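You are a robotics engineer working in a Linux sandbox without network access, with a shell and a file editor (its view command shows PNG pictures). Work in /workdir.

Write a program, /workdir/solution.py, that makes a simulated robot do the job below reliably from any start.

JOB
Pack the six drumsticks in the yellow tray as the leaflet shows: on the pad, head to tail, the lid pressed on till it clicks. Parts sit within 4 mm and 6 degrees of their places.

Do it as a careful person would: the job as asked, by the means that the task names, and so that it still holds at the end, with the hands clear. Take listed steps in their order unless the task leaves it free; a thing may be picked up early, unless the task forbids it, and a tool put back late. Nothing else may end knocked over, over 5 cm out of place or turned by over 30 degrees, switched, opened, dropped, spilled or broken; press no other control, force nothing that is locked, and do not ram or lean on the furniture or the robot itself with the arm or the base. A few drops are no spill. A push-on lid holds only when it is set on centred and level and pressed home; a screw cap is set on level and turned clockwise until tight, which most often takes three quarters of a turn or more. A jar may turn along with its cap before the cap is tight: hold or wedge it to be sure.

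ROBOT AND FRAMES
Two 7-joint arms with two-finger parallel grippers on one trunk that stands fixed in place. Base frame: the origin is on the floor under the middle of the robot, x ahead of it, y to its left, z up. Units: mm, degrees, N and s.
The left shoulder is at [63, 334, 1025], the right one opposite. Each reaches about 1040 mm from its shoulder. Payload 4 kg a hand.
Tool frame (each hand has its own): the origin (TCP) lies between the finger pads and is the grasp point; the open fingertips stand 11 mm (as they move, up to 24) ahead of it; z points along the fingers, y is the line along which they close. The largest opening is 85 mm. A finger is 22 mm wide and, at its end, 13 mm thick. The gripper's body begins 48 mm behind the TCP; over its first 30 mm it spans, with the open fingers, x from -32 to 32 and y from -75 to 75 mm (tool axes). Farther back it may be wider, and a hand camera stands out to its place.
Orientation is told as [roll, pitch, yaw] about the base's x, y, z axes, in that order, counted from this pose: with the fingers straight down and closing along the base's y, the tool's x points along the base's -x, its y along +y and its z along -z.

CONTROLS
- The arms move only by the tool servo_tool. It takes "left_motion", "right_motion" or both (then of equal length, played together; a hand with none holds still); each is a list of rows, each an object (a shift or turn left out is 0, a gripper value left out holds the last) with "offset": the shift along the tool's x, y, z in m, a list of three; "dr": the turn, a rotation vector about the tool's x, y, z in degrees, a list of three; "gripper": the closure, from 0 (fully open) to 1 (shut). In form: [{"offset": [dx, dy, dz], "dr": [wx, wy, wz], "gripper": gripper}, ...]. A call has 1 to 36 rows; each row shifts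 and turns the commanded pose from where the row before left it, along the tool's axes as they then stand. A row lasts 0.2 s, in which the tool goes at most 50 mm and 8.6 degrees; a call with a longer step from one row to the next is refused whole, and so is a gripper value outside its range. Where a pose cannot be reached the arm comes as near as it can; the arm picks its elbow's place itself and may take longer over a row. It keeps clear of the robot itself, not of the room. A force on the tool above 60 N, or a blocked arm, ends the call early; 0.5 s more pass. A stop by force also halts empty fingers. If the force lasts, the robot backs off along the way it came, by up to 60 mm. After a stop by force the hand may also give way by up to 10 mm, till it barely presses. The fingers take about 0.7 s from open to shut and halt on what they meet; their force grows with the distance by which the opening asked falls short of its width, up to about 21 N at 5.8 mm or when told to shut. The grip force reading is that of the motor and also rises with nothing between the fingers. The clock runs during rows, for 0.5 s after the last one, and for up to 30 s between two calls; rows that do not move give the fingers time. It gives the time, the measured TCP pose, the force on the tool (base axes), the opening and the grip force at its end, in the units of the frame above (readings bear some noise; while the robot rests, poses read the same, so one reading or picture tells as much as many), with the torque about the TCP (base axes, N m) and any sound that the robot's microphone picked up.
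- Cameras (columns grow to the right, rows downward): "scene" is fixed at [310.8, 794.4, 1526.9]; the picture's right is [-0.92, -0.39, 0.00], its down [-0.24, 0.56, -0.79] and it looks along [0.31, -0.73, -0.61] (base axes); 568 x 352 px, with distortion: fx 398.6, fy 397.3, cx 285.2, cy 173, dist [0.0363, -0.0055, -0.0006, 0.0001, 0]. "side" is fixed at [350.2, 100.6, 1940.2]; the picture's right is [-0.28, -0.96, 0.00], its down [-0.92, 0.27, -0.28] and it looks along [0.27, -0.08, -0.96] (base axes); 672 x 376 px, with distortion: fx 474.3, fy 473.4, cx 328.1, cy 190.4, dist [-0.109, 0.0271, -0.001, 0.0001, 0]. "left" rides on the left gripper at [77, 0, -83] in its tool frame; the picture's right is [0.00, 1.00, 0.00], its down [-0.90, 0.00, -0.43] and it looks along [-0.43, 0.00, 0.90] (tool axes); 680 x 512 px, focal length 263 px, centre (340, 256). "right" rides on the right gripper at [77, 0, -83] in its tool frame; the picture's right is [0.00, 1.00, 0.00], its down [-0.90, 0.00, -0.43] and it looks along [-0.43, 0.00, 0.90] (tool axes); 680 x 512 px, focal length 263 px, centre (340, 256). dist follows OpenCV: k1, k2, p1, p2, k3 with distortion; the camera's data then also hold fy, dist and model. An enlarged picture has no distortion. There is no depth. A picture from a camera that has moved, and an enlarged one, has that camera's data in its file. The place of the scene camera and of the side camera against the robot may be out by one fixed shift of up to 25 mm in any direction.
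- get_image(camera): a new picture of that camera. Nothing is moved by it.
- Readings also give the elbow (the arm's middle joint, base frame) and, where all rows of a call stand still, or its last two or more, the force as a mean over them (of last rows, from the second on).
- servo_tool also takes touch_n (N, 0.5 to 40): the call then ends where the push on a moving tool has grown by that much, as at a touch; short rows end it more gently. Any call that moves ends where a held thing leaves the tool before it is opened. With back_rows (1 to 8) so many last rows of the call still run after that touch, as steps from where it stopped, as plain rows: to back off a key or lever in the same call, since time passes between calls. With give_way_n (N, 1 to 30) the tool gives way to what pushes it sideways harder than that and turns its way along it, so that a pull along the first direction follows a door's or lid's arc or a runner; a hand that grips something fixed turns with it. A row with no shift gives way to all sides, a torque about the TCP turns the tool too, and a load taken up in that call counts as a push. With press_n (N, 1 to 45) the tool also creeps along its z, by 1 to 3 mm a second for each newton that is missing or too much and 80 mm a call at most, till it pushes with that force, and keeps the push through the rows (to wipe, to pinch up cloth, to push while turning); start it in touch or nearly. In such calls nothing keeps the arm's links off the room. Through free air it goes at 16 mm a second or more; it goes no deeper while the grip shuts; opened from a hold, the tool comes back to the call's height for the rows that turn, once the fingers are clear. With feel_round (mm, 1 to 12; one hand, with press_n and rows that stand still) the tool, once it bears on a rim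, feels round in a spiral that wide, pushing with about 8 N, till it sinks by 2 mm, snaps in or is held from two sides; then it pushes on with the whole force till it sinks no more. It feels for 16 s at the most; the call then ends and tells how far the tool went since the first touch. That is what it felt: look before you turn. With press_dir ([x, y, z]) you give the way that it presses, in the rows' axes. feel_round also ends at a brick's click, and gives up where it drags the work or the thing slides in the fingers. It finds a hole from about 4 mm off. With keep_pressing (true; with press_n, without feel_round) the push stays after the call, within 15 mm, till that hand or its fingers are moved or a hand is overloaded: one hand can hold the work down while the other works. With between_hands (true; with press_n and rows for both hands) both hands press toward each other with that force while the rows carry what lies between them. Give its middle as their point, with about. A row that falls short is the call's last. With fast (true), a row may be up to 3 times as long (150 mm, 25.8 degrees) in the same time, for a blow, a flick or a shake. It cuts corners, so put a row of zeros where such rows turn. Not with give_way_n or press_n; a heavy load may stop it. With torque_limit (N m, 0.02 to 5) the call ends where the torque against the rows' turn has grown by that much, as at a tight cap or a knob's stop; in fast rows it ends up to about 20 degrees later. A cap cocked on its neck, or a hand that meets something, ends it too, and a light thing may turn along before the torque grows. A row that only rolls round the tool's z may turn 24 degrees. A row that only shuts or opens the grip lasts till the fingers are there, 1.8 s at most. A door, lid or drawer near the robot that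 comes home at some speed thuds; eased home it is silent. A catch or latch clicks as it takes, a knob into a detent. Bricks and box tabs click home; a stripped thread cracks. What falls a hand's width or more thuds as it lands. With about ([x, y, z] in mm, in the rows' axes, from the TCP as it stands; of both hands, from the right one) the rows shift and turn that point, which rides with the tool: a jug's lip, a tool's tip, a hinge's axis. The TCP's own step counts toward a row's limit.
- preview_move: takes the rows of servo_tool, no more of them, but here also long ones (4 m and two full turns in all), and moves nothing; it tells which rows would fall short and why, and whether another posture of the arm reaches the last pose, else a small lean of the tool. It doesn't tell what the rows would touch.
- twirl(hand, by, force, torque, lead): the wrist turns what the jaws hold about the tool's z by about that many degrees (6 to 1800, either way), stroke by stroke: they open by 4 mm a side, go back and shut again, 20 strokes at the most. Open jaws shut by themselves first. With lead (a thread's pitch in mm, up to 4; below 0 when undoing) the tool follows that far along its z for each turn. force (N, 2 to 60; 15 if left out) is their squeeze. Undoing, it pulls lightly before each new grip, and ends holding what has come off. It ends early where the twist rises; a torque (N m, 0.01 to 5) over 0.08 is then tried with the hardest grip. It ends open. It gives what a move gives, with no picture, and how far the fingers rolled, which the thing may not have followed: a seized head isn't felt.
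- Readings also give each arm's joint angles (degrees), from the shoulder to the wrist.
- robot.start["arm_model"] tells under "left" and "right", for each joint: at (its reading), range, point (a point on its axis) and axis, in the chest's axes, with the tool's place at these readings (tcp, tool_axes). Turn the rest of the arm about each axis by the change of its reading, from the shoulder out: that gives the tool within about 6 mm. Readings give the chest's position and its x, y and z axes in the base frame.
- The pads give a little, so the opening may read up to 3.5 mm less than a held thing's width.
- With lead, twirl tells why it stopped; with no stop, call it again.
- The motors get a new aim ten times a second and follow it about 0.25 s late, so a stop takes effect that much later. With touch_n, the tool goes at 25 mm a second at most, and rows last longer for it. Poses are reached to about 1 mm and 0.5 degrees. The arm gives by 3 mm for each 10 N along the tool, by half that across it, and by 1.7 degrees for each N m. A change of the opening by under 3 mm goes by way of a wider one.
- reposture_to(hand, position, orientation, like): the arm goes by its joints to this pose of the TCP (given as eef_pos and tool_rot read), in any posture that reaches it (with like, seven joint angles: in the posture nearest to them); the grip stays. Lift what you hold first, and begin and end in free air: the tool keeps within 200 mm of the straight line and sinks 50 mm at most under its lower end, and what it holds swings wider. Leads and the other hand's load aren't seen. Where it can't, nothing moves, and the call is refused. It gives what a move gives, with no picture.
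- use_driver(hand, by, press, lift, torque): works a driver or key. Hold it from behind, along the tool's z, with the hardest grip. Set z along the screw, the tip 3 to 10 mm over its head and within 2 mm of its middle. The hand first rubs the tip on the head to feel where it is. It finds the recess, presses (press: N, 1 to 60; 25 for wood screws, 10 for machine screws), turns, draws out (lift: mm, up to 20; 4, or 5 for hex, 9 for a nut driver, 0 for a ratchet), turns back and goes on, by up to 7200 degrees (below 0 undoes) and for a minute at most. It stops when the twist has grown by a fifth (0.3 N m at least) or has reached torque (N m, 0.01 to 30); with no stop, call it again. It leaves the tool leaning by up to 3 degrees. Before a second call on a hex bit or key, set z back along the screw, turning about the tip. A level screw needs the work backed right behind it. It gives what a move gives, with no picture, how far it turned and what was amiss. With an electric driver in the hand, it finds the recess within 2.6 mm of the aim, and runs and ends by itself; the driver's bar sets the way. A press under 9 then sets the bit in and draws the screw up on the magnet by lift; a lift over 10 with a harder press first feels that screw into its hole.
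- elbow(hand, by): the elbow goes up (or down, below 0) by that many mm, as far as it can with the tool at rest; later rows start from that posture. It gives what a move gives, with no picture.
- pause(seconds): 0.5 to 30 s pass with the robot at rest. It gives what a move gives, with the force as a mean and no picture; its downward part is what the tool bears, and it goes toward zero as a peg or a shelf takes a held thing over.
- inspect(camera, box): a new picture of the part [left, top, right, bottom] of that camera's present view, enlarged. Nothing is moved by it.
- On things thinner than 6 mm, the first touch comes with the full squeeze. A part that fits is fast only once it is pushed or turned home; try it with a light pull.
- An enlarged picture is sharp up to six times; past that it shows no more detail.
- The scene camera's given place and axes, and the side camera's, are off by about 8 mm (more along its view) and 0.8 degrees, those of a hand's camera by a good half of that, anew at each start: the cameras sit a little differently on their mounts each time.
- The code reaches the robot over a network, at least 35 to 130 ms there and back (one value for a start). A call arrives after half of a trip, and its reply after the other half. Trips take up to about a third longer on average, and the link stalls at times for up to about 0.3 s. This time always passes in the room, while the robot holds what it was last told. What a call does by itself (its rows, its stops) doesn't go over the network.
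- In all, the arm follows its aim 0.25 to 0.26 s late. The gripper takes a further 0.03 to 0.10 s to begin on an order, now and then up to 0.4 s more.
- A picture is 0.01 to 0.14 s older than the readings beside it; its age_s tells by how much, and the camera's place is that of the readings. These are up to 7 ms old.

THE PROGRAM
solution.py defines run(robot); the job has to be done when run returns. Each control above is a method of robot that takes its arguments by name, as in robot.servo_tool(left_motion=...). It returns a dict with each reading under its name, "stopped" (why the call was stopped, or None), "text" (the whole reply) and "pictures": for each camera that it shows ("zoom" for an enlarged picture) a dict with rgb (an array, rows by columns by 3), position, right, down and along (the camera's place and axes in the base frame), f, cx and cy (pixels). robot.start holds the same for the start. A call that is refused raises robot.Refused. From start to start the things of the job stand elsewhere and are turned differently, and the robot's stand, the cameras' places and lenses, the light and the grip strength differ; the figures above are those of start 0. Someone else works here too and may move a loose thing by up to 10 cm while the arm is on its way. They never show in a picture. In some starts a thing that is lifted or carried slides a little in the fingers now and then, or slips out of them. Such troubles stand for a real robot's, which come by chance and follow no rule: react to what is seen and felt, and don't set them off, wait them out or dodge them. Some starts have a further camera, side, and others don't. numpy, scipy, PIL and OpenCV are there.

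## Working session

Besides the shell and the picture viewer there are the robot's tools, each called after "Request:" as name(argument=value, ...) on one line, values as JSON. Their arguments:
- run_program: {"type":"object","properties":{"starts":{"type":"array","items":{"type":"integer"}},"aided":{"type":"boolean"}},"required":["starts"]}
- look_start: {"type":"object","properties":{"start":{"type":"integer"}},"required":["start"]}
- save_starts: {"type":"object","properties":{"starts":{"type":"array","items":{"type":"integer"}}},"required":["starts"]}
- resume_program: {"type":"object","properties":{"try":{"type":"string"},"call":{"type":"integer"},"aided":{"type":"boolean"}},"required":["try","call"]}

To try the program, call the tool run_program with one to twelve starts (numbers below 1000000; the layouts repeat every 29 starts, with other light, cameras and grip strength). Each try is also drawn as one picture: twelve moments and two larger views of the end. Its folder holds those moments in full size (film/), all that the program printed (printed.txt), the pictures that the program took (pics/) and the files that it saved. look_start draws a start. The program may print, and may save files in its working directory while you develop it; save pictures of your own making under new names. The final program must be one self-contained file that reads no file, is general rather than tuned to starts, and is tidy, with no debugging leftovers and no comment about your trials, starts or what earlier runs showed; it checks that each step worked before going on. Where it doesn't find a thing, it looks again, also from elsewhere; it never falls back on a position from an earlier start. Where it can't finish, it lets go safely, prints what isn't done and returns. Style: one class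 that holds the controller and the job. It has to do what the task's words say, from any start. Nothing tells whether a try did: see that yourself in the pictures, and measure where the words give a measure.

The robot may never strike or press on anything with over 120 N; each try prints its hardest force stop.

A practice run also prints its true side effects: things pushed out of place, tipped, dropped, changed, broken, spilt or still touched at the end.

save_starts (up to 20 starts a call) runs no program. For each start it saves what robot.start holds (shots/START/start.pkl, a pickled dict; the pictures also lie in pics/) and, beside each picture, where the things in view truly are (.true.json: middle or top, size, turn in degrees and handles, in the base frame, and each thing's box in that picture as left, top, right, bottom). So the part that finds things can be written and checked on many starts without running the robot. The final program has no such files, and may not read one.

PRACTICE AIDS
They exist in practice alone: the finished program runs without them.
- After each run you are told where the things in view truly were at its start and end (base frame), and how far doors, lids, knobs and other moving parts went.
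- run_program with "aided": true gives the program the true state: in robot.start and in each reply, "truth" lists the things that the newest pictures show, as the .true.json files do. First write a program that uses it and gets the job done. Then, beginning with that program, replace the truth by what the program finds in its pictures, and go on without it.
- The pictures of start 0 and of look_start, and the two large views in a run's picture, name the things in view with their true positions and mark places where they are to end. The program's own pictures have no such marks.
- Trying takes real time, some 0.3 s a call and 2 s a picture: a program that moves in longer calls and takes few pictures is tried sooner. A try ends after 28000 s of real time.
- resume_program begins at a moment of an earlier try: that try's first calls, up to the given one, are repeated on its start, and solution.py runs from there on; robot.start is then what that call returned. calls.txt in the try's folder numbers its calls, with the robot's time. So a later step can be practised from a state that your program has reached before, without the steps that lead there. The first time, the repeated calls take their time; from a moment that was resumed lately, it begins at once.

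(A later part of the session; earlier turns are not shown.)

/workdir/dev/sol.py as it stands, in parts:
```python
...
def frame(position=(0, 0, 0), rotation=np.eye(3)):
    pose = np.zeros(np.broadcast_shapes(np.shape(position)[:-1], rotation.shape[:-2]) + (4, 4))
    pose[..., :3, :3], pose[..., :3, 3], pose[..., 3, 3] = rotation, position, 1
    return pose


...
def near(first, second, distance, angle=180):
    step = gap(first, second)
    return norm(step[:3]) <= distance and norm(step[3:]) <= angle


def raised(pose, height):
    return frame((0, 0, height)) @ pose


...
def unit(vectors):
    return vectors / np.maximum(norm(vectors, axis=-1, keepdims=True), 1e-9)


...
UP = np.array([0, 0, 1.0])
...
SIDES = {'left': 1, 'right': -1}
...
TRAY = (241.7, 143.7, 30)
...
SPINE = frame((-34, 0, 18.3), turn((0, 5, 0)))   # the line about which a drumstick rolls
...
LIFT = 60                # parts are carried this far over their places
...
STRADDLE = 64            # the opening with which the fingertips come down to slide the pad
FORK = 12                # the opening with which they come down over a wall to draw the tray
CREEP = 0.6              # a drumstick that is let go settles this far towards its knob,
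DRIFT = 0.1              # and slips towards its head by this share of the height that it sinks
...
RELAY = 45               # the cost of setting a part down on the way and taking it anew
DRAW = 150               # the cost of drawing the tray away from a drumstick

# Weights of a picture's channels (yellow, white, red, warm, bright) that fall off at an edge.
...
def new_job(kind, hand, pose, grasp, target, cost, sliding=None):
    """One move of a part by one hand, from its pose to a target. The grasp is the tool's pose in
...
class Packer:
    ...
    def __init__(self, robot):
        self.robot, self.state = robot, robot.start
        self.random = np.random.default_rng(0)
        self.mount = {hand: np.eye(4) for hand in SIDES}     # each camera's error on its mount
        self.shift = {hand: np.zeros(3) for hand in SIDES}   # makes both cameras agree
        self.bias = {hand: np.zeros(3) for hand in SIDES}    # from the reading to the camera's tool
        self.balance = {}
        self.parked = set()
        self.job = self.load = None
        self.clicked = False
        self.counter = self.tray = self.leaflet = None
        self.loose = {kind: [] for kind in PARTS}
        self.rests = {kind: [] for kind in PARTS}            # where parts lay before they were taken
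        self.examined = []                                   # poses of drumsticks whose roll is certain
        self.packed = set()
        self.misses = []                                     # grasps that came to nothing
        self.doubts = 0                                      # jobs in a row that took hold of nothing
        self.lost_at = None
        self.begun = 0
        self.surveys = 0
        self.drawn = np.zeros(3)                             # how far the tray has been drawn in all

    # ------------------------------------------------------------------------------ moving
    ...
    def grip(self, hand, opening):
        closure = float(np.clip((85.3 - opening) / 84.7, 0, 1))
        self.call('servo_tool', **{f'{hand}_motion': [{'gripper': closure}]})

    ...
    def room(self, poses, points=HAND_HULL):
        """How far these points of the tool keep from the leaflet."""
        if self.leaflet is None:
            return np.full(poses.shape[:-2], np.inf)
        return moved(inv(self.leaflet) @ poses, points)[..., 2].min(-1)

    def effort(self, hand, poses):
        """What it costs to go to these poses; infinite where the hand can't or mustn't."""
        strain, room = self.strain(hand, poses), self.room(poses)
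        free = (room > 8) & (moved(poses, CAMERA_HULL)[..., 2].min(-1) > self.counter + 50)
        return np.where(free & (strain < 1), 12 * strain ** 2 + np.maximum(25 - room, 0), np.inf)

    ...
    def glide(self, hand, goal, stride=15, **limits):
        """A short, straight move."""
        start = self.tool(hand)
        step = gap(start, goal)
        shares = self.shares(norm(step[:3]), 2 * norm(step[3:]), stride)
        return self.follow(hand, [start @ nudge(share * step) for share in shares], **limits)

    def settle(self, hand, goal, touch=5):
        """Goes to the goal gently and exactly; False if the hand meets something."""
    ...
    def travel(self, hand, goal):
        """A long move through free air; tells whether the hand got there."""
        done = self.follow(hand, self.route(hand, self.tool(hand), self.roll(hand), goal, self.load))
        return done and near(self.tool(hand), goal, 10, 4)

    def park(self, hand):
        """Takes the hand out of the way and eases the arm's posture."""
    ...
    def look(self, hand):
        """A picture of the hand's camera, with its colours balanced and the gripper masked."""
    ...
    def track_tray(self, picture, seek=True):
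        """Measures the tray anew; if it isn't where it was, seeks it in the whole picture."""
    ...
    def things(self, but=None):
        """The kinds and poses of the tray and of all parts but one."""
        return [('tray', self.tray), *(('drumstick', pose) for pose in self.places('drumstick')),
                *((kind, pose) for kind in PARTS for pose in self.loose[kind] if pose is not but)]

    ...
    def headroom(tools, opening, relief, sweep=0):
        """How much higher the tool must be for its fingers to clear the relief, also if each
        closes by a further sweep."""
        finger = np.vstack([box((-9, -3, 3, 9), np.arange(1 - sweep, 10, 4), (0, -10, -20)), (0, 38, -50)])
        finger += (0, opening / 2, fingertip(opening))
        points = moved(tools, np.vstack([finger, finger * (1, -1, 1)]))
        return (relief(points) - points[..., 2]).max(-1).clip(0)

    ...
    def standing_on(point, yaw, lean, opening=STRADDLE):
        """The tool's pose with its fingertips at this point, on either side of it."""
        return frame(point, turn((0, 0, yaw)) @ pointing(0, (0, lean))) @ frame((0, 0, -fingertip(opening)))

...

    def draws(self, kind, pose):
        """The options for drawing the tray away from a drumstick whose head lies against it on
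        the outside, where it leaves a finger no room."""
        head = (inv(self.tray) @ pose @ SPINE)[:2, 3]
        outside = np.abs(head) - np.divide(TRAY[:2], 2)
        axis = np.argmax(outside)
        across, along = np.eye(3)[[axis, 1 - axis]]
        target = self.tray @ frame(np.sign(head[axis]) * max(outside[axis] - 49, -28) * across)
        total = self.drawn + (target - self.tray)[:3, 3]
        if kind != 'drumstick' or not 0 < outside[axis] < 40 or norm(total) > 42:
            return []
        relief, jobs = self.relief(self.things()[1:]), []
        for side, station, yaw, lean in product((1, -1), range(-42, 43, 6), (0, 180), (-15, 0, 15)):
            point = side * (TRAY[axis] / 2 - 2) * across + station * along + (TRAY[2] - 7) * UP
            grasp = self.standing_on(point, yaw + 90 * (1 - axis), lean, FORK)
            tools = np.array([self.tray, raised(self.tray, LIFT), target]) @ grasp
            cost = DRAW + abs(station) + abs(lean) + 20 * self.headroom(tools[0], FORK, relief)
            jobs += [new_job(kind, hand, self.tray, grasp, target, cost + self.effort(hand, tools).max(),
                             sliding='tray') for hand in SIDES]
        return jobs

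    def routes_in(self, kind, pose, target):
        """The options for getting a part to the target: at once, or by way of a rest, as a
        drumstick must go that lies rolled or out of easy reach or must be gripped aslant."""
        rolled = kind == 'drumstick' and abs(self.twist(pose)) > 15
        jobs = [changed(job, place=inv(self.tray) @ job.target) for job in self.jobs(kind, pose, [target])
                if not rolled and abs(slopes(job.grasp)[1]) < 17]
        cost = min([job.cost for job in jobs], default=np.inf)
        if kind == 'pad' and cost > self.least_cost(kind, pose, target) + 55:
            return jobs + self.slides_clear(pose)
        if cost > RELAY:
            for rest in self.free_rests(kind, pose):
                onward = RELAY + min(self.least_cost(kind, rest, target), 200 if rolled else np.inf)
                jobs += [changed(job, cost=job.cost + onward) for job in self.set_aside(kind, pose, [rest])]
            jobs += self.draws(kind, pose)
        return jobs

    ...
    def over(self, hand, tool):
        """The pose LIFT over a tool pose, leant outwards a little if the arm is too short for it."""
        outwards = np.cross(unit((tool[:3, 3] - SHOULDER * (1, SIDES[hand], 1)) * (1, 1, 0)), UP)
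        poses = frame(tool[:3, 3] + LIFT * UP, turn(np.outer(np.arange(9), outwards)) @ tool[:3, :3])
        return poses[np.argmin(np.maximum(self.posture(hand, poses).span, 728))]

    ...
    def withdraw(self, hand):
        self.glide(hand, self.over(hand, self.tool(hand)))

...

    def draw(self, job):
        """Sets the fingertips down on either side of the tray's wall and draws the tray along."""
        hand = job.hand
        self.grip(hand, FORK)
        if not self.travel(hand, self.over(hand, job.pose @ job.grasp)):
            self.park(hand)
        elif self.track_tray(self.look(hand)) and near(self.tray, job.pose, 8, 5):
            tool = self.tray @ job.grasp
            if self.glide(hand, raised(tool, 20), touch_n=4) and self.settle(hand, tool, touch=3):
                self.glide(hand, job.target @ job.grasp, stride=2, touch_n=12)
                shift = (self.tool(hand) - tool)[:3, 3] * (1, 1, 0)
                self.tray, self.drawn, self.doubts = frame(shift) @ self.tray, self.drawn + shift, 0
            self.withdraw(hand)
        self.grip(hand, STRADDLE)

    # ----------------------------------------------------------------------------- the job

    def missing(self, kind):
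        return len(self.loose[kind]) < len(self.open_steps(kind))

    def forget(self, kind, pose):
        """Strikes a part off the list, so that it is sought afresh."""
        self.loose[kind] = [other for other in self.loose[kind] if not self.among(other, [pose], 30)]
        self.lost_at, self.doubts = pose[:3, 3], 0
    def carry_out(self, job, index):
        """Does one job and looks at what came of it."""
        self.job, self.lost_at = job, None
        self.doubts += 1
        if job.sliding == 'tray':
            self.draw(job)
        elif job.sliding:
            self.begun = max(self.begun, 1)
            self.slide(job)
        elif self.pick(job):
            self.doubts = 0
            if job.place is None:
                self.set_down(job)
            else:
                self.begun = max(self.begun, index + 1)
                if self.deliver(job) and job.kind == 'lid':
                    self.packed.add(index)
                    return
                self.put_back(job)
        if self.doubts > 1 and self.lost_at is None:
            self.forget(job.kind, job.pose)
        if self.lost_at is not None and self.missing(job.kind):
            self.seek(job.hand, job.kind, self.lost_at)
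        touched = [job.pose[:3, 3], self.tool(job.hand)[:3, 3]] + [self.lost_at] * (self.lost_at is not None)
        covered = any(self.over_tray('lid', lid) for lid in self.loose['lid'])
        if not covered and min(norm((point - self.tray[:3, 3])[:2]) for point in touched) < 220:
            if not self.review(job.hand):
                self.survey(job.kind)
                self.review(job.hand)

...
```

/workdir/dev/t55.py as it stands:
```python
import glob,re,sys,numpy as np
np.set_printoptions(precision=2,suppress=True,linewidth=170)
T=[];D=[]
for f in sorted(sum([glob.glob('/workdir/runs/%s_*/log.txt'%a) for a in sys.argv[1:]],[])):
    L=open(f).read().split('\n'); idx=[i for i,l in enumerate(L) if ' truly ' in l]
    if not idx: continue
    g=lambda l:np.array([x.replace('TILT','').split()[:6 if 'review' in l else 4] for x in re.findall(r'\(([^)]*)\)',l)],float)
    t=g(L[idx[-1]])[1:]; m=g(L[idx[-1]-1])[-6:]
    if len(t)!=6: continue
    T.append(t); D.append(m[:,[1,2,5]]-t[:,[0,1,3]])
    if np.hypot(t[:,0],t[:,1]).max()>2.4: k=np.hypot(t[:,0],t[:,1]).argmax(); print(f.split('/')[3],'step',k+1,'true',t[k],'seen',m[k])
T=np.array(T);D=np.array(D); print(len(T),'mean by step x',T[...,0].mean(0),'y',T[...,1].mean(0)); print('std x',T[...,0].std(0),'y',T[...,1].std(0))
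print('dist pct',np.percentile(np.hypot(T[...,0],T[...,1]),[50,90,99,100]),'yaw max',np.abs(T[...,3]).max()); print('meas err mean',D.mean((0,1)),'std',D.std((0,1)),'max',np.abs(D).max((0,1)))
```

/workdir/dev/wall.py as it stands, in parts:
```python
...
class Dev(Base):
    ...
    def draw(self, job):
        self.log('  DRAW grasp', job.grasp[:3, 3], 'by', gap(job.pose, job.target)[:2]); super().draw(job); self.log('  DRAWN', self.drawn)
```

```bash
cd /workdir/dev && python - <<'E'
s=open('sol.py').read()
def rep(a,b,n=1):
    global s
    assert s.count(a)==n,(s.count(a),a)
    s=s.replace(a,b)
def between(a,b,new):
    global s
    i=s.index(a); j=s.index(b,i); s=s[:i]+new+s[j:]
rep("""FORK = 12                # the opening with which they come down over a wall to draw the tray
""","""NARROW = 8               # the opening with which they push the tray
""")
rep("""DRAW = 150               # the cost of drawing the tray away from a drumstick
""","""PUSH = 150               # the cost of pushing the tray away from a drumstick
""")
rep("""        self.drawn = np.zeros(3)                             # how far the tray has been drawn in all
""","""        self.pushed = np.zeros(3)                            # how far the tray has been pushed in all
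""")
between("    def draws(self, kind, pose):","    def routes_in(",'''    def pushes(self, kind, pose):
        """The options for pushing the tray away from a drumstick whose head lies against it on
        the outside, where it leaves a finger no room."""
        head = (inv(self.tray) @ pose @ SPINE)[:3, 3]
        outside = np.abs(head[:2]) - np.divide(TRAY[:2], 2)
        axis = np.argmax(outside)
        across, along = np.sign(head[axis]) * np.eye(3)[axis], np.eye(3)[1 - axis]
        target = self.tray @ frame(-min(49 - outside[axis], 28) * across)
        total = self.pushed + (target - self.tray)[:3, 3]
        if kind != 'drumstick' or not 0 < outside[axis] < 40 or norm(total) > 42:
            return []
        relief, jobs, reach = self.relief(self.things()), [], min(TRAY[1 - axis] / 2 - 15, 75)
        for station, yaw, lean in product(np.linspace(-reach, reach, 21), (0, 180), (-10, 0, 10)):
            point = (TRAY[axis] / 2 + 15) * across + station * along + (TRAY[2] - 6) * UP
            grasp = self.standing_on(point, yaw + 90 * axis, lean, NARROW)
            tools = np.array([self.tray, raised(self.tray, LIFT), target]) @ grasp
            if self.headroom(tools[0], NARROW, relief) < 1:
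                missed = sum(near(tools[0], miss, 15) for miss in self.misses[-3:])
                cost = PUSH + abs(station) + abs(lean) + 60 * missed
                jobs += [new_job(kind, hand, self.tray, grasp, target @ frame(-4 * across),
                                 cost + self.effort(hand, tools).max(), sliding='tray') for hand in SIDES]
        return jobs

''')
rep("self.draws(kind, pose)","self.pushes(kind, pose)",2)
between("    def draw(self, job):","    # ----------------------------------------------------------------------------- the job",'''    def push(self, job):
        """Sets the fingertips down beside the tray's wall and pushes the tray along."""
        hand, tool = job.hand, job.pose @ job.grasp
        self.misses.append(tool)
        self.grip(hand, NARROW)
        if not self.travel(hand, self.over(hand, tool)):
            self.park(hand)
        elif self.track_tray(self.look(hand)) and near(self.tray, job.pose, 8, 5):
            tool = self.tray @ job.grasp
            if self.glide(hand, raised(tool, 20), touch_n=4):
                self.settle(hand, tool, touch=3)
            if near(self.tool(hand), tool, 3):
                self.glide(hand, job.target @ job.grasp, stride=2, touch_n=12)
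                way = (self.tool(hand) - tool)[:3, 3] * (1, 1, 0)
                shift = way - 4 * unit(way)
                self.tray, self.pushed = frame(shift) @ self.tray, self.pushed + shift
                self.glide(hand, frame(shift) @ tool)
                self.doubts = 0
            self.withdraw(hand)
        self.grip(hand, STRADDLE)

''')
rep("self.draw(job)","self.push(job)")
rep("""NARROW = 8 ""","""NARROW = 8 """)
rep("""CREEP = 0.6 ""","""STANDOFF = 4             # and the room that they leave beside its wall before and after
CREEP = 0.6 """)
rep("(TRAY[axis] / 2 + 15) * across","(TRAY[axis] / 2 + 11 + STANDOFF) * across")
rep("target @ frame(-4 * across),","target @ frame(-STANDOFF * across),")
rep("way - 4 * unit(way)","way - STANDOFF * unit(way)")
open('sol.py','w').write(s)
w=open('wall.py').read()
w=w.replace("def draw(","def push(").replace("super().draw(","super().push(").replace("self.drawn","self.pushed")
open('wall.py','w').write(w)
E
awk 'length>110{print FILENAME": "FNR": "length}' sol.py; python -c "import sol" && cat sol.py wrap.py wall.py > ../solution.py
```

```text
(no output)
```

Request:
run_program(starts=[1019,1020,1048,1061], aided=true)

```text
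start 1019: the program ran to its end; ended at 466 s after 322 calls; force stops 0; side effects: none; picture: runs/044_start1019/film.png
truly, at the start (base frame, mm): yellow meat tray middle [573.0, -17.0, 855.0], turned -91.0 degrees; white soaker pad middle [553.0, 313.0, 859.0], turned -88.0 degrees; chicken drumstick middle [576.0, -207.0, 862.0], turned 7.0 degrees; chicken drumstick middle [574.0, -295.0, 862.0], turned -12.0 degrees; chicken drumstick middle [578.0, -382.0, 862.0], turned 176.0 degrees; chicken drumstick middle [710.0, -209.0, 862.0], turned -174.0 degrees; chicken drumstick middle [708.0, -297.0, 862.0], turned 9.0 degrees; chicken drumstick middle [709.0, -384.0, 862.0], turned -6.0 degrees; clear pack lid middle [687.0, 317.0, 867.0], turned -88.0 degrees; steel chicken tray middle [642.0, -295.0, 846.0], turned -90.0 degrees; blue parts tray middle [637.0, 316.0, 849.0], turned -88.0 degrees
truly, at the end (base frame, mm): yellow meat tray middle [546.0, -19.0, 855.0], turned -89.0 degrees; white soaker pad middle [548.0, -18.0, 845.0], turned -90.0 degrees; chicken drumstick middle [544.0, -74.0, 865.0], turned 0.0 degrees; chicken drumstick middle [548.0, 37.0, 865.0], turned -180.0 degrees; chicken drumstick middle [547.0, -38.0, 865.0], turned -180.0 degrees; chicken drumstick middle [547.0, -110.0, 865.0], turned 180.0 degrees; chicken drumstick middle [543.0, -1.0, 865.0], turned 1.0 degrees; chicken drumstick middle [543.0, 71.0, 865.0], turned 1.0 degrees; clear pack lid middle [546.0, -19.0, 887.0], turned 90.0 degrees; blue parts tray middle [637.0, 316.0, 849.0], turned -88.0 degrees; steel chicken tray middle [642.0, -295.0, 846.0], turned -90.0 degrees
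== step 11 SLIDE 1 pick False 1 EXAMINE 2 | Six drumsticks are packed on the pad and the lid has clicked. real 479

start 1020: the program ran to its end; ended at 553 s after 412 calls; force stops 0; side effects: none; picture: runs/044_start1020/film.png
truly, at the start (base frame, mm): yellow meat tray middle [576.0, 8.0, 855.0], turned 99.0 degrees; white soaker pad middle [557.0, 325.0, 859.0], turned -90.0 degrees; chicken drumstick middle [576.0, -207.0, 862.0], turned 7.0 degrees; chicken drumstick middle [574.0, -295.0, 862.0], turned -12.0 degrees; chicken drumstick middle [578.0, -382.0, 862.0], turned 176.0 degrees; chicken drumstick middle [710.0, -209.0, 862.0], turned -174.0 degrees; chicken drumstick middle [708.0, -297.0, 862.0], turned 9.0 degrees; chicken drumstick middle [709.0, -384.0, 862.0], turned -6.0 degrees; clear pack lid middle [692.0, 325.0, 867.0], turned -90.0 degrees; blue parts tray middle [642.0, 325.0, 849.0], turned -90.0 degrees; steel chicken tray middle [642.0, -295.0, 846.0], turned -90.0 degrees
truly, at the end (base frame, mm): yellow meat tray middle [554.0, -3.0, 855.0], turned 106.0 degrees; white soaker pad middle [554.0, -2.0, 845.0], turned -75.0 degrees; chicken drumstick middle [543.0, 52.0, 865.0], turned -165.0 degrees; chicken drumstick middle [527.0, 84.0, 865.0], turned 15.0 degrees; chicken drumstick middle [579.0, -92.0, 865.0], turned -164.0 degrees; chicken drumstick middle [560.0, -21.0, 865.0], turned -165.0 degrees; chicken drumstick middle [566.0, -59.0, 865.0], turned 17.0 degrees; chicken drumstick middle [548.0, 14.0, 865.0], turned 15.0 degrees; clear pack lid middle [554.0, -3.0, 887.0], turned 106.0 degrees; blue parts tray middle [642.0, 325.0, 849.0], turned -90.0 degrees; steel chicken tray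 middle [642.0, -295.0, 846.0], turned -90.0 degrees
== step 14 SLIDE 1 pick False 2 EXAMINE 3 | Six drumsticks are packed on the pad and the lid has clicked. real 564

start 1048: the program ran to its end; ended at 483 s after 316 calls; force stops 0; side effects: none; picture: runs/044_start1048/film.png
truly, at the start (base frame, mm): yellow meat tray middle [573.0, -17.0, 855.0], turned -91.0 degrees; white soaker pad middle [553.0, 313.0, 859.0], turned -88.0 degrees; chicken drumstick middle [576.0, -207.0, 862.0], turned 7.0 degrees; chicken drumstick middle [574.0, -295.0, 862.0], turned -12.0 degrees; chicken drumstick middle [578.0, -382.0, 862.0], turned 176.0 degrees; chicken drumstick middle [710.0, -209.0, 862.0], turned -174.0 degrees; chicken drumstick middle [708.0, -297.0, 862.0], turned 9.0 degrees; chicken drumstick middle [709.0, -384.0, 862.0], turned -6.0 degrees; clear pack lid middle [687.0, 317.0, 867.0], turned -88.0 degrees; steel chicken tray middle [642.0, -295.0, 846.0], turned -90.0 degrees
truly, at the end (base frame, mm): yellow meat tray middle [549.0, -22.0, 855.0], turned -87.0 degrees; white soaker pad middle [550.0, -23.0, 845.0], turned -88.0 degrees; chicken drumstick middle [546.0, -4.0, 865.0], turned 3.0 degrees; chicken drumstick middle [549.0, -77.0, 865.0], turned 3.0 degrees; chicken drumstick middle [551.0, -40.0, 865.0], turned -177.0 degrees; chicken drumstick middle [555.0, -112.0, 865.0], turned -177.0 degrees; chicken drumstick middle [551.0, 33.0, 865.0], turned -178.0 degrees; chicken drumstick middle [545.0, 70.0, 865.0], turned 3.0 degrees; clear pack lid middle [549.0, -22.0, 887.0], turned 93.0 degrees; blue parts tray middle [637.0, 316.0, 849.0], turned -88.0 degrees; steel chicken tray middle [642.0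, -295.0, 846.0], turned -90.0 degrees
== step 11 SLIDE 1 EXAMINE 1 | Six drumsticks are packed on the pad and the lid has clicked. real 478

start 1061: the program ran to its end; ended at 513 s after 369 calls; force stops 0; side effects: none; picture: runs/044_start1061/film.png
truly, at the start (base frame, mm): yellow meat tray middle [569.0, 5.0, 855.0], turned -87.0 degrees; white soaker pad middle [554.0, 356.0, 859.0], turned -86.0 degrees; chicken drumstick middle [576.0, -207.0, 862.0], turned 7.0 degrees; chicken drumstick middle [574.0, -295.0, 862.0], turned -12.0 degrees; chicken drumstick middle [578.0, -382.0, 862.0], turned 176.0 degrees; chicken drumstick middle [708.0, -80.0, 858.0], turned 85.0 degrees; chicken drumstick middle [708.0, -297.0, 862.0], turned 9.0 degrees; chicken drumstick middle [605.0, -510.0, 858.0], turned -165.0 degrees; clear pack lid middle [689.0, 366.0, 867.0], turned -86.0 degrees; steel chicken tray middle [642.0, -295.0, 846.0], turned -90.0 degrees; blue parts tray middle [639.0, 362.0, 849.0], turned -86.0 degrees
truly, at the end (base frame, mm): yellow meat tray middle [569.0, 12.0, 855.0], turned -86.0 degrees; white soaker pad middle [569.0, 12.0, 845.0], turned -86.0 degrees; chicken drumstick middle [562.0, 104.0, 865.0], turned 4.0 degrees; chicken drumstick middle [570.0, -42.0, 865.0], turned 3.0 degrees; chicken drumstick middle [576.0, -78.0, 865.0], turned -177.0 degrees; chicken drumstick middle [567.0, 66.0, 865.0], turned -177.0 degrees; chicken drumstick middle [566.0, 31.0, 865.0], turned 3.0 degrees; chicken drumstick middle [572.0, -6.0, 865.0], turned -177.0 degrees; clear pack lid middle [569.0, 12.0, 887.0], turned 94.0 degrees; blue parts tray middle [639.0, 362.0, 849.0], turned -86.0 degrees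; steel chicken tray middle [642.0, -295.0, 846.0], turned -90.0 degrees
== step 12 ASIDE 1 EXAMINE 2 | Six drumsticks are packed on the pad and the lid has clicked. real 522
```

```bash
cd /workdir && cp dev/sol.py solution.py && wc solution.py && python dev/t55.py 044; ls runs | tail -8
```

```text
 1513  9302 79401 solution.py
044_start1019 step 6 true [ 1.6 -2.5  0.  -0. ] seen [ 0.73  0.8  -1.3   0.1   0.1   0.5 ]
044_start1020 step 1 true [ 3.2 -0.3  0.   0. ] seen [0.71 1.9  0.2  0.6  0.   0.1 ]
044_start1048 step 6 true [ 3.8  0.5  0.  -0. ] seen [ 0.91  2.3  -0.1   0.9   0.1   0.2 ]
4 mean by step x [ 1.98  0.67 -1.57 -1.07  0.45  1.77] y [-0.58  0.52 -0.07 -0.1   0.58 -0.17]
std x [0.98 0.39 1.13 0.31 0.32 1.27] y [0.43 0.76 0.79 0.82 0.51 1.35]
dist pct [1.4  2.95 3.69 3.83] yaw max 1.0
meas err mean [-0.18 -0.18  0.48] std [0.65 0.52 0.35] max [1.5 1.2 1. ]
043_start1013
043_start1019
043_start1020
043_start1032
044_start1019
044_start1020
044_start1048
044_start1061
```

```bash
cd /workdir && sed -n 1,330p dev/sol.py
```

```text
"""Packs six drumsticks head to tail on the pad in the yellow tray and presses the lid on.

All seeing is done with the two hand cameras: a thing is spotted by its colour in a top view and
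then measured by fitting its outline to the edges in the picture. Lengths are in mm and angles in
degrees. A pose is a 4 x 4 matrix, in the base frame unless said otherwise. A thing's own frame
has its origin under its middle, z up and x along its length (a drumstick's towards its knob).
"""
from itertools import product
from types import SimpleNamespace as Record

import cv2
import numpy as np
from numpy.linalg import inv, norm
from scipy import ndimage
from scipy.interpolate import PchipInterpolator
from scipy.optimize import least_squares, linear_sum_assignment
from scipy.spatial.transform import Rotation


# ---------------------------------------------------------------------------------- geometry

def turn(vector):
    return Rotation.from_rotvec(np.array(vector, float), degrees=True).as_matrix()


def frame(position=(0, 0, 0), rotation=np.eye(3)):
    pose = np.zeros(np.broadcast_shapes(np.shape(position)[:-1], rotation.shape[:-2]) + (4, 4))
    pose[..., :3, :3], pose[..., :3, 3], pose[..., 3, 3] = rotation, position, 1
    return pose


def flat(x, y, z, yaw):
    return frame((x, y, z), turn((0, 0, yaw)))


def nudge(step):
    """The pose given by a shift and a rotation vector."""
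    return frame(step[:3], turn(step[3:]))


def gap(start, end):
    """The shift and rotation vector from one pose to another, in the axes of the first."""
    step = inv(start) @ end
    return np.r_[step[:3, 3], Rotation.from_matrix(step[:3, :3]).as_rotvec(degrees=True)]


def near(first, second, distance, angle=180):
    step = gap(first, second)
    return norm(step[:3]) <= distance and norm(step[3:]) <= angle


def raised(pose, height):
    return frame((0, 0, height)) @ pose


def moved(pose, points):
    return points @ np.swapaxes(pose[..., :3, :3], -1, -2) + pose[..., None, :3, 3]


def unit(vectors):
    return vectors / np.maximum(norm(vectors, axis=-1, keepdims=True), 1e-9)


def box(xs, ys, zs):
    return np.array(list(product(xs, ys, zs)), float)


def wrap(angle):
    return (angle + 180) % 360 - 180


def heading(vector):
    return np.degrees(np.arctan2(vector[..., 1], vector[..., 0]))


def pointing(yaw, lean):
    """Tool axes: fingers down, turned by yaw, then leant by a level rotation vector."""
    return turn(np.asarray(lean) @ np.eye(3)[:2]) @ turn(np.multiply.outer(yaw, UP)) @ DOWN


def slopes(poses):
    """The angles by which the x and the y axis point upwards."""
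    return np.degrees(np.arcsin(poses[..., 2, :2].clip(-1, 1)))


def yaw_and_lean(pose):
    lean = unit(np.cross(-UP, pose[:3, 2])) * np.degrees(np.arccos(np.clip(-pose[2, 2], -1, 1)))
    return heading((turn(-lean) @ pose[:3, :3] @ DOWN)[:, 0]), lean[:2]


def fingertip(opening):
    """How far the fingertips stand ahead of the TCP."""
    return np.sqrt(57.1 ** 2 - (opening / 2 - 5) ** 2) - 32


def slab(size, rim=None):
    """Points on a box's top or, with rim, on its rim and on a floor inside at that height."""
    half = np.divide(size[:2], 2)
    points = box(*(np.linspace(-side, side, int(side / 1.5)) for side in half), size[2:])
    if rim:
        points[(np.abs(points[:, :2]) < half - 5).all(1), 2] = rim
    return points


def drumstick_skin():
    """Points and normals of a drumstick's surface, as a grid of rings along its length."""
    x, half_width, half_height, middle = np.array([
        (-62.5, 0, 0, 18.2), (-61.5, 5.9, 5.5, 18.3), (-59, 11.5, 9.7, 18.3), (-55, 16, 13.2, 18.2),
        (-49, 19.7, 15.8, 18.2), (-42, 22.3, 17.3, 18.2), (-34, 22.7, 17.6, 18.3),
        (-25, 22.1, 17.2, 18.2), (-15, 20.2, 15.8, 17.6), (-5, 16.7, 13.4, 16.4),
        (5, 13.7, 11.2, 15.1), (15, 11, 9.4, 13.8), (25, 8.9, 7.9, 12.7), (35, 7.8, 7.1, 11.9),
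        (43, 8.3, 7.4, 11.6), (49, 9.9, 8.1, 11.3), (54, 11.7, 9, 10.8), (58, 10.6, 7.8, 10.8),
        (61, 7.2, 5.2, 10.7), (62.5, 0, 0, 10.6)]).T
    along, around = np.linspace(0, np.pi, 49)[1:-1, None], np.linspace(0, 2 * np.pi, 25)
    a, b, z = (PchipInterpolator(np.arccos(x / x[0]), values)(along)
               for values in (half_width, half_height, middle))
    cos, sin = np.cos(around), np.sin(around)
    points = np.dstack([x[0] * np.cos(along) + 0 * cos, a * cos, z + b * sin])
    ring = np.dstack([0 * a * cos, -a * sin, b * cos])
    return points, unit(np.cross(ring, np.gradient(points, axis=0)))


# --------------------------------------------------------------------------------- the robot

UP = np.array([0, 0, 1.0])
DOWN = np.diag([-1.0, 1.0, -1.0])
SIDES = {'left': 1, 'right': -1}
SHOULDER = np.array([60, 330, 1025.0])
UPPER_ARM, FOREARM, WRIST = 420.8, 314.3, 309.5
EASY_JOINTS = [0, 15, 0, 80, 0, 90, 0]
CAMERA = frame((77, 0, -83), turn((0, -25.47, 0)) @ turn((0, 0, 90)))
CAMERA_HULL = np.vstack([box((98,), (-22, 22), (-70, -105)), box((60,), (-22, 22), (-60,))])
HAND_HULL = np.vstack([CAMERA_HULL, box((-32, 32), (-75, 75), (-48,)), box((-45, 80), (-48, 48), (-170,))])

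# -------------------------------------------------------------------------------- the things

TRAY = (241.7, 143.7, 30)
TRAY_FLOOR = 7
PAD = (180, 56, 3)
PLAY = 3                 # of the pad in its recess in the tray's floor
LID = (250, 152, 47.5)
LABEL = (100, 40)
STRIPE = 11.7
SKIN, SKIN_NORMALS = drumstick_skin()
SPINE = frame((-34, 0, 18.3), turn((0, 5, 0)))   # the line about which a drumstick rolls
ROLLS = (0, 31, -31, 69, -69, 111, -111, 147, -147, 180)   # the angles at which it comes to rest

# What the fingertips keep off: they may touch a floor, but pass a little over all else.
SURFACES = {'tray': slab((*TRAY[:2], TRAY[2] + 1), TRAY_FLOOR), 'pad': slab(PAD),
            'lid': slab((*LID[:2], 40)), 'drumstick': SKIN.reshape(-1, 3) + 2.7 * UP,
            'ground': slab((110, 140, 4))}

# For each part: its bounding box; the points where the fingers may hold it, the best first; its
# width there; how far the fingertips go past such a point, and by how much less they may; the
# opening they come with; the leans that the grasp allows; and the distance and angle from its
# place beyond which the part is set again.
PARTS = {
    'pad': Record(size=PAD, holds=[(x, 0, 1.5) for x in (0, 30, -30, 60, -60)], width=56, bite=4.5,
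                  spare=4, opening=65, pitches=range(-35, 36, 5), rolls=[0], tolerance=(2.3, 2.2)),
    'drumstick': Record(size=(125, 46, 36), holds=[(-31, 0, 18.3)], width=45.5, bite=2.5, spare=6,
                        opening=62, pitches=range(-35, 36, 5), rolls=range(-40, 41, 5),
                        tolerance=(2.9, 3.5)),
    'lid': Record(size=LID, holds=[(0, 0, 42)], width=46, bite=5, spare=0, opening=66,
                  pitches=range(-20, 21, 5), rolls=range(-6, 7, 2), tolerance=(3.9, 3)),
}

# The leaflet's steps, each with its place in the tray's frame: the pad, three drumsticks one
# way, three the other way between them, and the lid.
STEPS = [Record(kind='pad', place=flat(0, 0, 4, 0)),
         *(Record(kind='drumstick', place=flat(36.6 * (slot - 2.5), -2 * way, TRAY_FLOOR, 90 * way))
           for slot, way in ((0, 1), (2, 1), (4, 1), (1, -1), (3, -1), (5, -1))),
         Record(kind='lid', place=flat(0, 0, 24, 0))]

COUNTER_HEIGHTS = np.arange(750, 930, 25)   # the heights at which the tray is sought at first
FALLEN_HEIGHTS = (4, 18, 32)                # those over the counter at which a lost part is sought
SIGHT = 480              # things farther from under the camera look too small to be told apart
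LIFT = 60                # parts are carried this far over their places
CLOSE = 12               # the height of the last aim before a part goes in
SQUEEZE = 15             # the fingers are told to close by this much more than a part's width
STRADDLE = 64            # the opening with which the fingertips come down to slide the pad
NARROW = 8               # the opening with which they push the tray
STANDOFF = 4             # and the room that they leave beside its wall before and after
CREEP = 0.6              # a drumstick that is let go settles this far towards its knob,
DRIFT = 0.1              # and slips towards its head by this share of the height that it sinks
RIGHTING = 60            # one move rolls a drumstick back by up to this angle
RELAY = 45               # the cost of setting a part down on the way and taking it anew
PUSH = 150               # the cost of pushing the tray away from a drumstick

# Weights of a picture's channels (yellow, white, red, warm, bright) that fall off at an edge.
YELLOW_EDGE, WHITE_EDGE, RED_EDGE = np.eye(5)[:3]
LABEL_EDGE = 0.45 * WHITE_EDGE      # faint edges beside the label belong to the clear lid
SKIN_EDGE = np.array([0, 0.6, 1.5, 1.5, 0.5])
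TRACE_STEP = 0.25
OUTLINE_TRUST = {'tray': 0.5, 'pad': 3, 'drumstick': 0.3, 'lid': 1}

# How far a pose may be from its guess: along the thing's x, y, z and about them.
ROUGH = np.array([8, 8, 8, 3, 4, 7])
FALLEN = np.array([5, 5, 6, 4, 5, 4])
LYING = np.array([5, 5, 3, 1.5, 2, 4])
ROLLED = np.array([3, 3, 2, 1, 1.5, 3])
HELD = np.array([4, 3, 4, 2, 5, 3])
STANDING = np.array([3, 3, 1, 0.1, 0.1, 1.5])


def new_job(kind, hand, pose, grasp, target, cost, sliding=None):
    """One move of a part by one hand, from its pose to a target. The grasp is the tool's pose in
    the part's frame. If the part is being packed, place is the target in the tray's frame. If it
    isn't lifted, it is sliding 'between' or 'under' the fingertips. If the 'tray' is sliding
    away from the part instead, pose, grasp and target are those of the tray."""
    return Record(kind=kind, hand=hand, pose=pose, grasp=grasp, target=target, cost=cost,
                  sliding=sliding, place=None)


def changed(job, **changes):
    return Record(**{**vars(job), **changes})


class Packer:
    """The controller and the job."""

    def __init__(self, robot):
        self.robot, self.state = robot, robot.start
        self.random = np.random.default_rng(0)
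        self.mount = {hand: np.eye(4) for hand in SIDES}     # each camera's error on its mount
        self.shift = {hand: np.zeros(3) for hand in SIDES}   # makes both cameras agree
        self.bias = {hand: np.zeros(3) for hand in SIDES}    # from the reading to the camera's tool
        self.balance = {}
        self.parked = set()
        self.job = self.load = None
        self.clicked = False
        self.counter = self.tray = self.leaflet = None
        self.loose = {kind: [] for kind in PARTS}
        self.rests = {kind: [] for kind in PARTS}            # where parts lay before they were taken
        self.examined = []                                   # poses of drumsticks whose roll is certain
        self.packed = set()
        self.misses = []                                     # grasps that came to nothing
        self.doubts = 0                                      # jobs in a row that took hold of nothing
        self.lost_at = None
        self.begun = 0
        self.surveys = 0
        self.pushed = np.zeros(3)                            # how far the tray has been pushed in all

    # ------------------------------------------------------------------------------ moving

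    def call(self, control, **arguments):
        self.state = getattr(self.robot, control)(**arguments)
        self.clicked |= any(word in str(self.state.get('heard')) for word in ('snap', 'click'))
        return self.state

    def reading(self, hand):
        angles = Rotation.from_euler('xyz', self.state[f'{hand}_tool_rot'], degrees=True)
        return frame(self.state[f'{hand}_eef_pos'], angles.as_matrix() @ DOWN)

    def tool(self, hand):
        return frame(self.shift[hand] + self.bias[hand]) @ self.reading(hand)

    def opening(self, hand):
        return self.state[f'{hand}_gripper_width']

    def roll(self, hand):
        return -SIDES[hand] * self.state[f'{hand}_joint angles'][6]

    def grip(self, hand, opening):
        closure = float(np.clip((85.3 - opening) / 84.7, 0, 1))
        self.call('servo_tool', **{f'{hand}_motion': [{'gripper': closure}]})

    @staticmethod
    def posture(hand, poses):
        """With the elbow up: the wrist's distance and bearing, its bend and its roll."""
        fingers = poses[..., :3, 2]
        reach = poses[..., :3, 3] - WRIST * fingers - SHOULDER * (1, SIDES[hand], 1)
        span, along = norm(reach, axis=-1, keepdims=True), unit(reach)
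        cos = np.clip((span ** 2 + FOREARM ** 2 - UPPER_ARM ** 2) / (2 * span * FOREARM), -1, 1)
        forearm = cos * along - np.sqrt(1 - cos ** 2) * unit(UP - along[..., 2:] * along)
        hinge = np.einsum('...i,...ij->...j', np.cross(forearm, fingers), poses[..., :3, :3])
        return Record(span=span[..., 0], bearing=heading(reach),
                      bend=np.degrees(np.arccos((forearm * fingers).sum(-1))),
                      roll=np.degrees(np.arctan2(hinge[..., 0], -hinge[..., 1])))

    def strain(self, hand, poses):
        """0 for easy poses, 1 at the arm's limits and more beyond them."""
        arm = self.posture(hand, poses)
        return np.max([0 * arm.span, (arm.span - 695) / 32, (arm.bend - 100) / 13,
                       (45 - arm.bend) / 10, (np.abs(arm.roll) - 140) / 28], axis=0)

    def room(self, poses, points=HAND_HULL):
        """How far these points of the tool keep from the leaflet."""
        if self.leaflet is None:
            return np.full(poses.shape[:-2], np.inf)
        return moved(inv(self.leaflet) @ poses, points)[..., 2].min(-1)

    def effort(self, hand, poses):
        """What it costs to go to these poses; infinite where the hand can't or mustn't."""
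        strain, room = self.strain(hand, poses), self.room(poses)
        free = (room > 8) & (moved(poses, CAMERA_HULL)[..., 2].min(-1) > self.counter + 50)
        return np.where(free & (strain < 1), 12 * strain ** 2 + np.maximum(25 - room, 0), np.inf)

    @staticmethod
    def shares(distance, angle, stride):
        """The progress after each row of a move that starts and ends gently."""
        count = int(np.ceil(max(distance / stride, angle / 7.5, 1e-3)))
        steps = np.ones(count) if count < 3 else np.r_[0.5, np.ones(count - 1), 0.5]
        return np.cumsum(steps) / steps.sum()

    def route(self, hand, start, roll, goal, loaded):
        """Poses along a way to the goal that suits the wrist and keeps off the leaflet."""
        (yaw, lean), (end_yaw, end_lean) = yaw_and_lean(start), yaw_and_lean(goal)
        first, last = self.posture(hand, start), self.posture(hand, goal)
        swing = last.bearing - first.bearing + last.roll - roll
        swing += wrap(end_yaw - yaw - swing)
        shift = goal[:3, 3] - start[:3, 3]
        angle = abs(swing) + norm(end_lean - lean)
        hull = HAND_HULL
        if loaded:
            x, y, z = PARTS[loaded.kind].size
            corners = box((-x / 2, x / 2), (-y / 2, y / 2), (0, z))
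            hull = np.vstack([hull, moved(loaded.held, corners)])
        ways = []
        for back, up in ((0, 0), (25, 10), (50, 20), (80, 35), (120, 50), (160, 70)):
            share = self.shares(norm(shift) + 2.5 * back, angle, 30 if loaded else 40)
            bow = np.outer(np.sin(np.pi * share), (-back, 0, up))
            if loaded:
                slant = gap(start, frame(rotation=turn(-swing * UP)) @ goal)[3:]
                axes = turn(np.outer(share * swing, UP)) @ start[:3, :3] @ turn(np.outer(share, slant))
            else:
                axes = pointing(yaw + share * swing, lean + np.outer(share, end_lean - lean))
            poses = frame(start[:3, 3] + np.outer(share, shift) + bow, axes)
            room, strain = self.room(poses, hull), self.strain(hand, poses)
            spare = min(25, self.room(start, hull) - 2, room[-1] - 2)
            detour = back / (12 if loaded else 200)     # a load should stay over the counter
```

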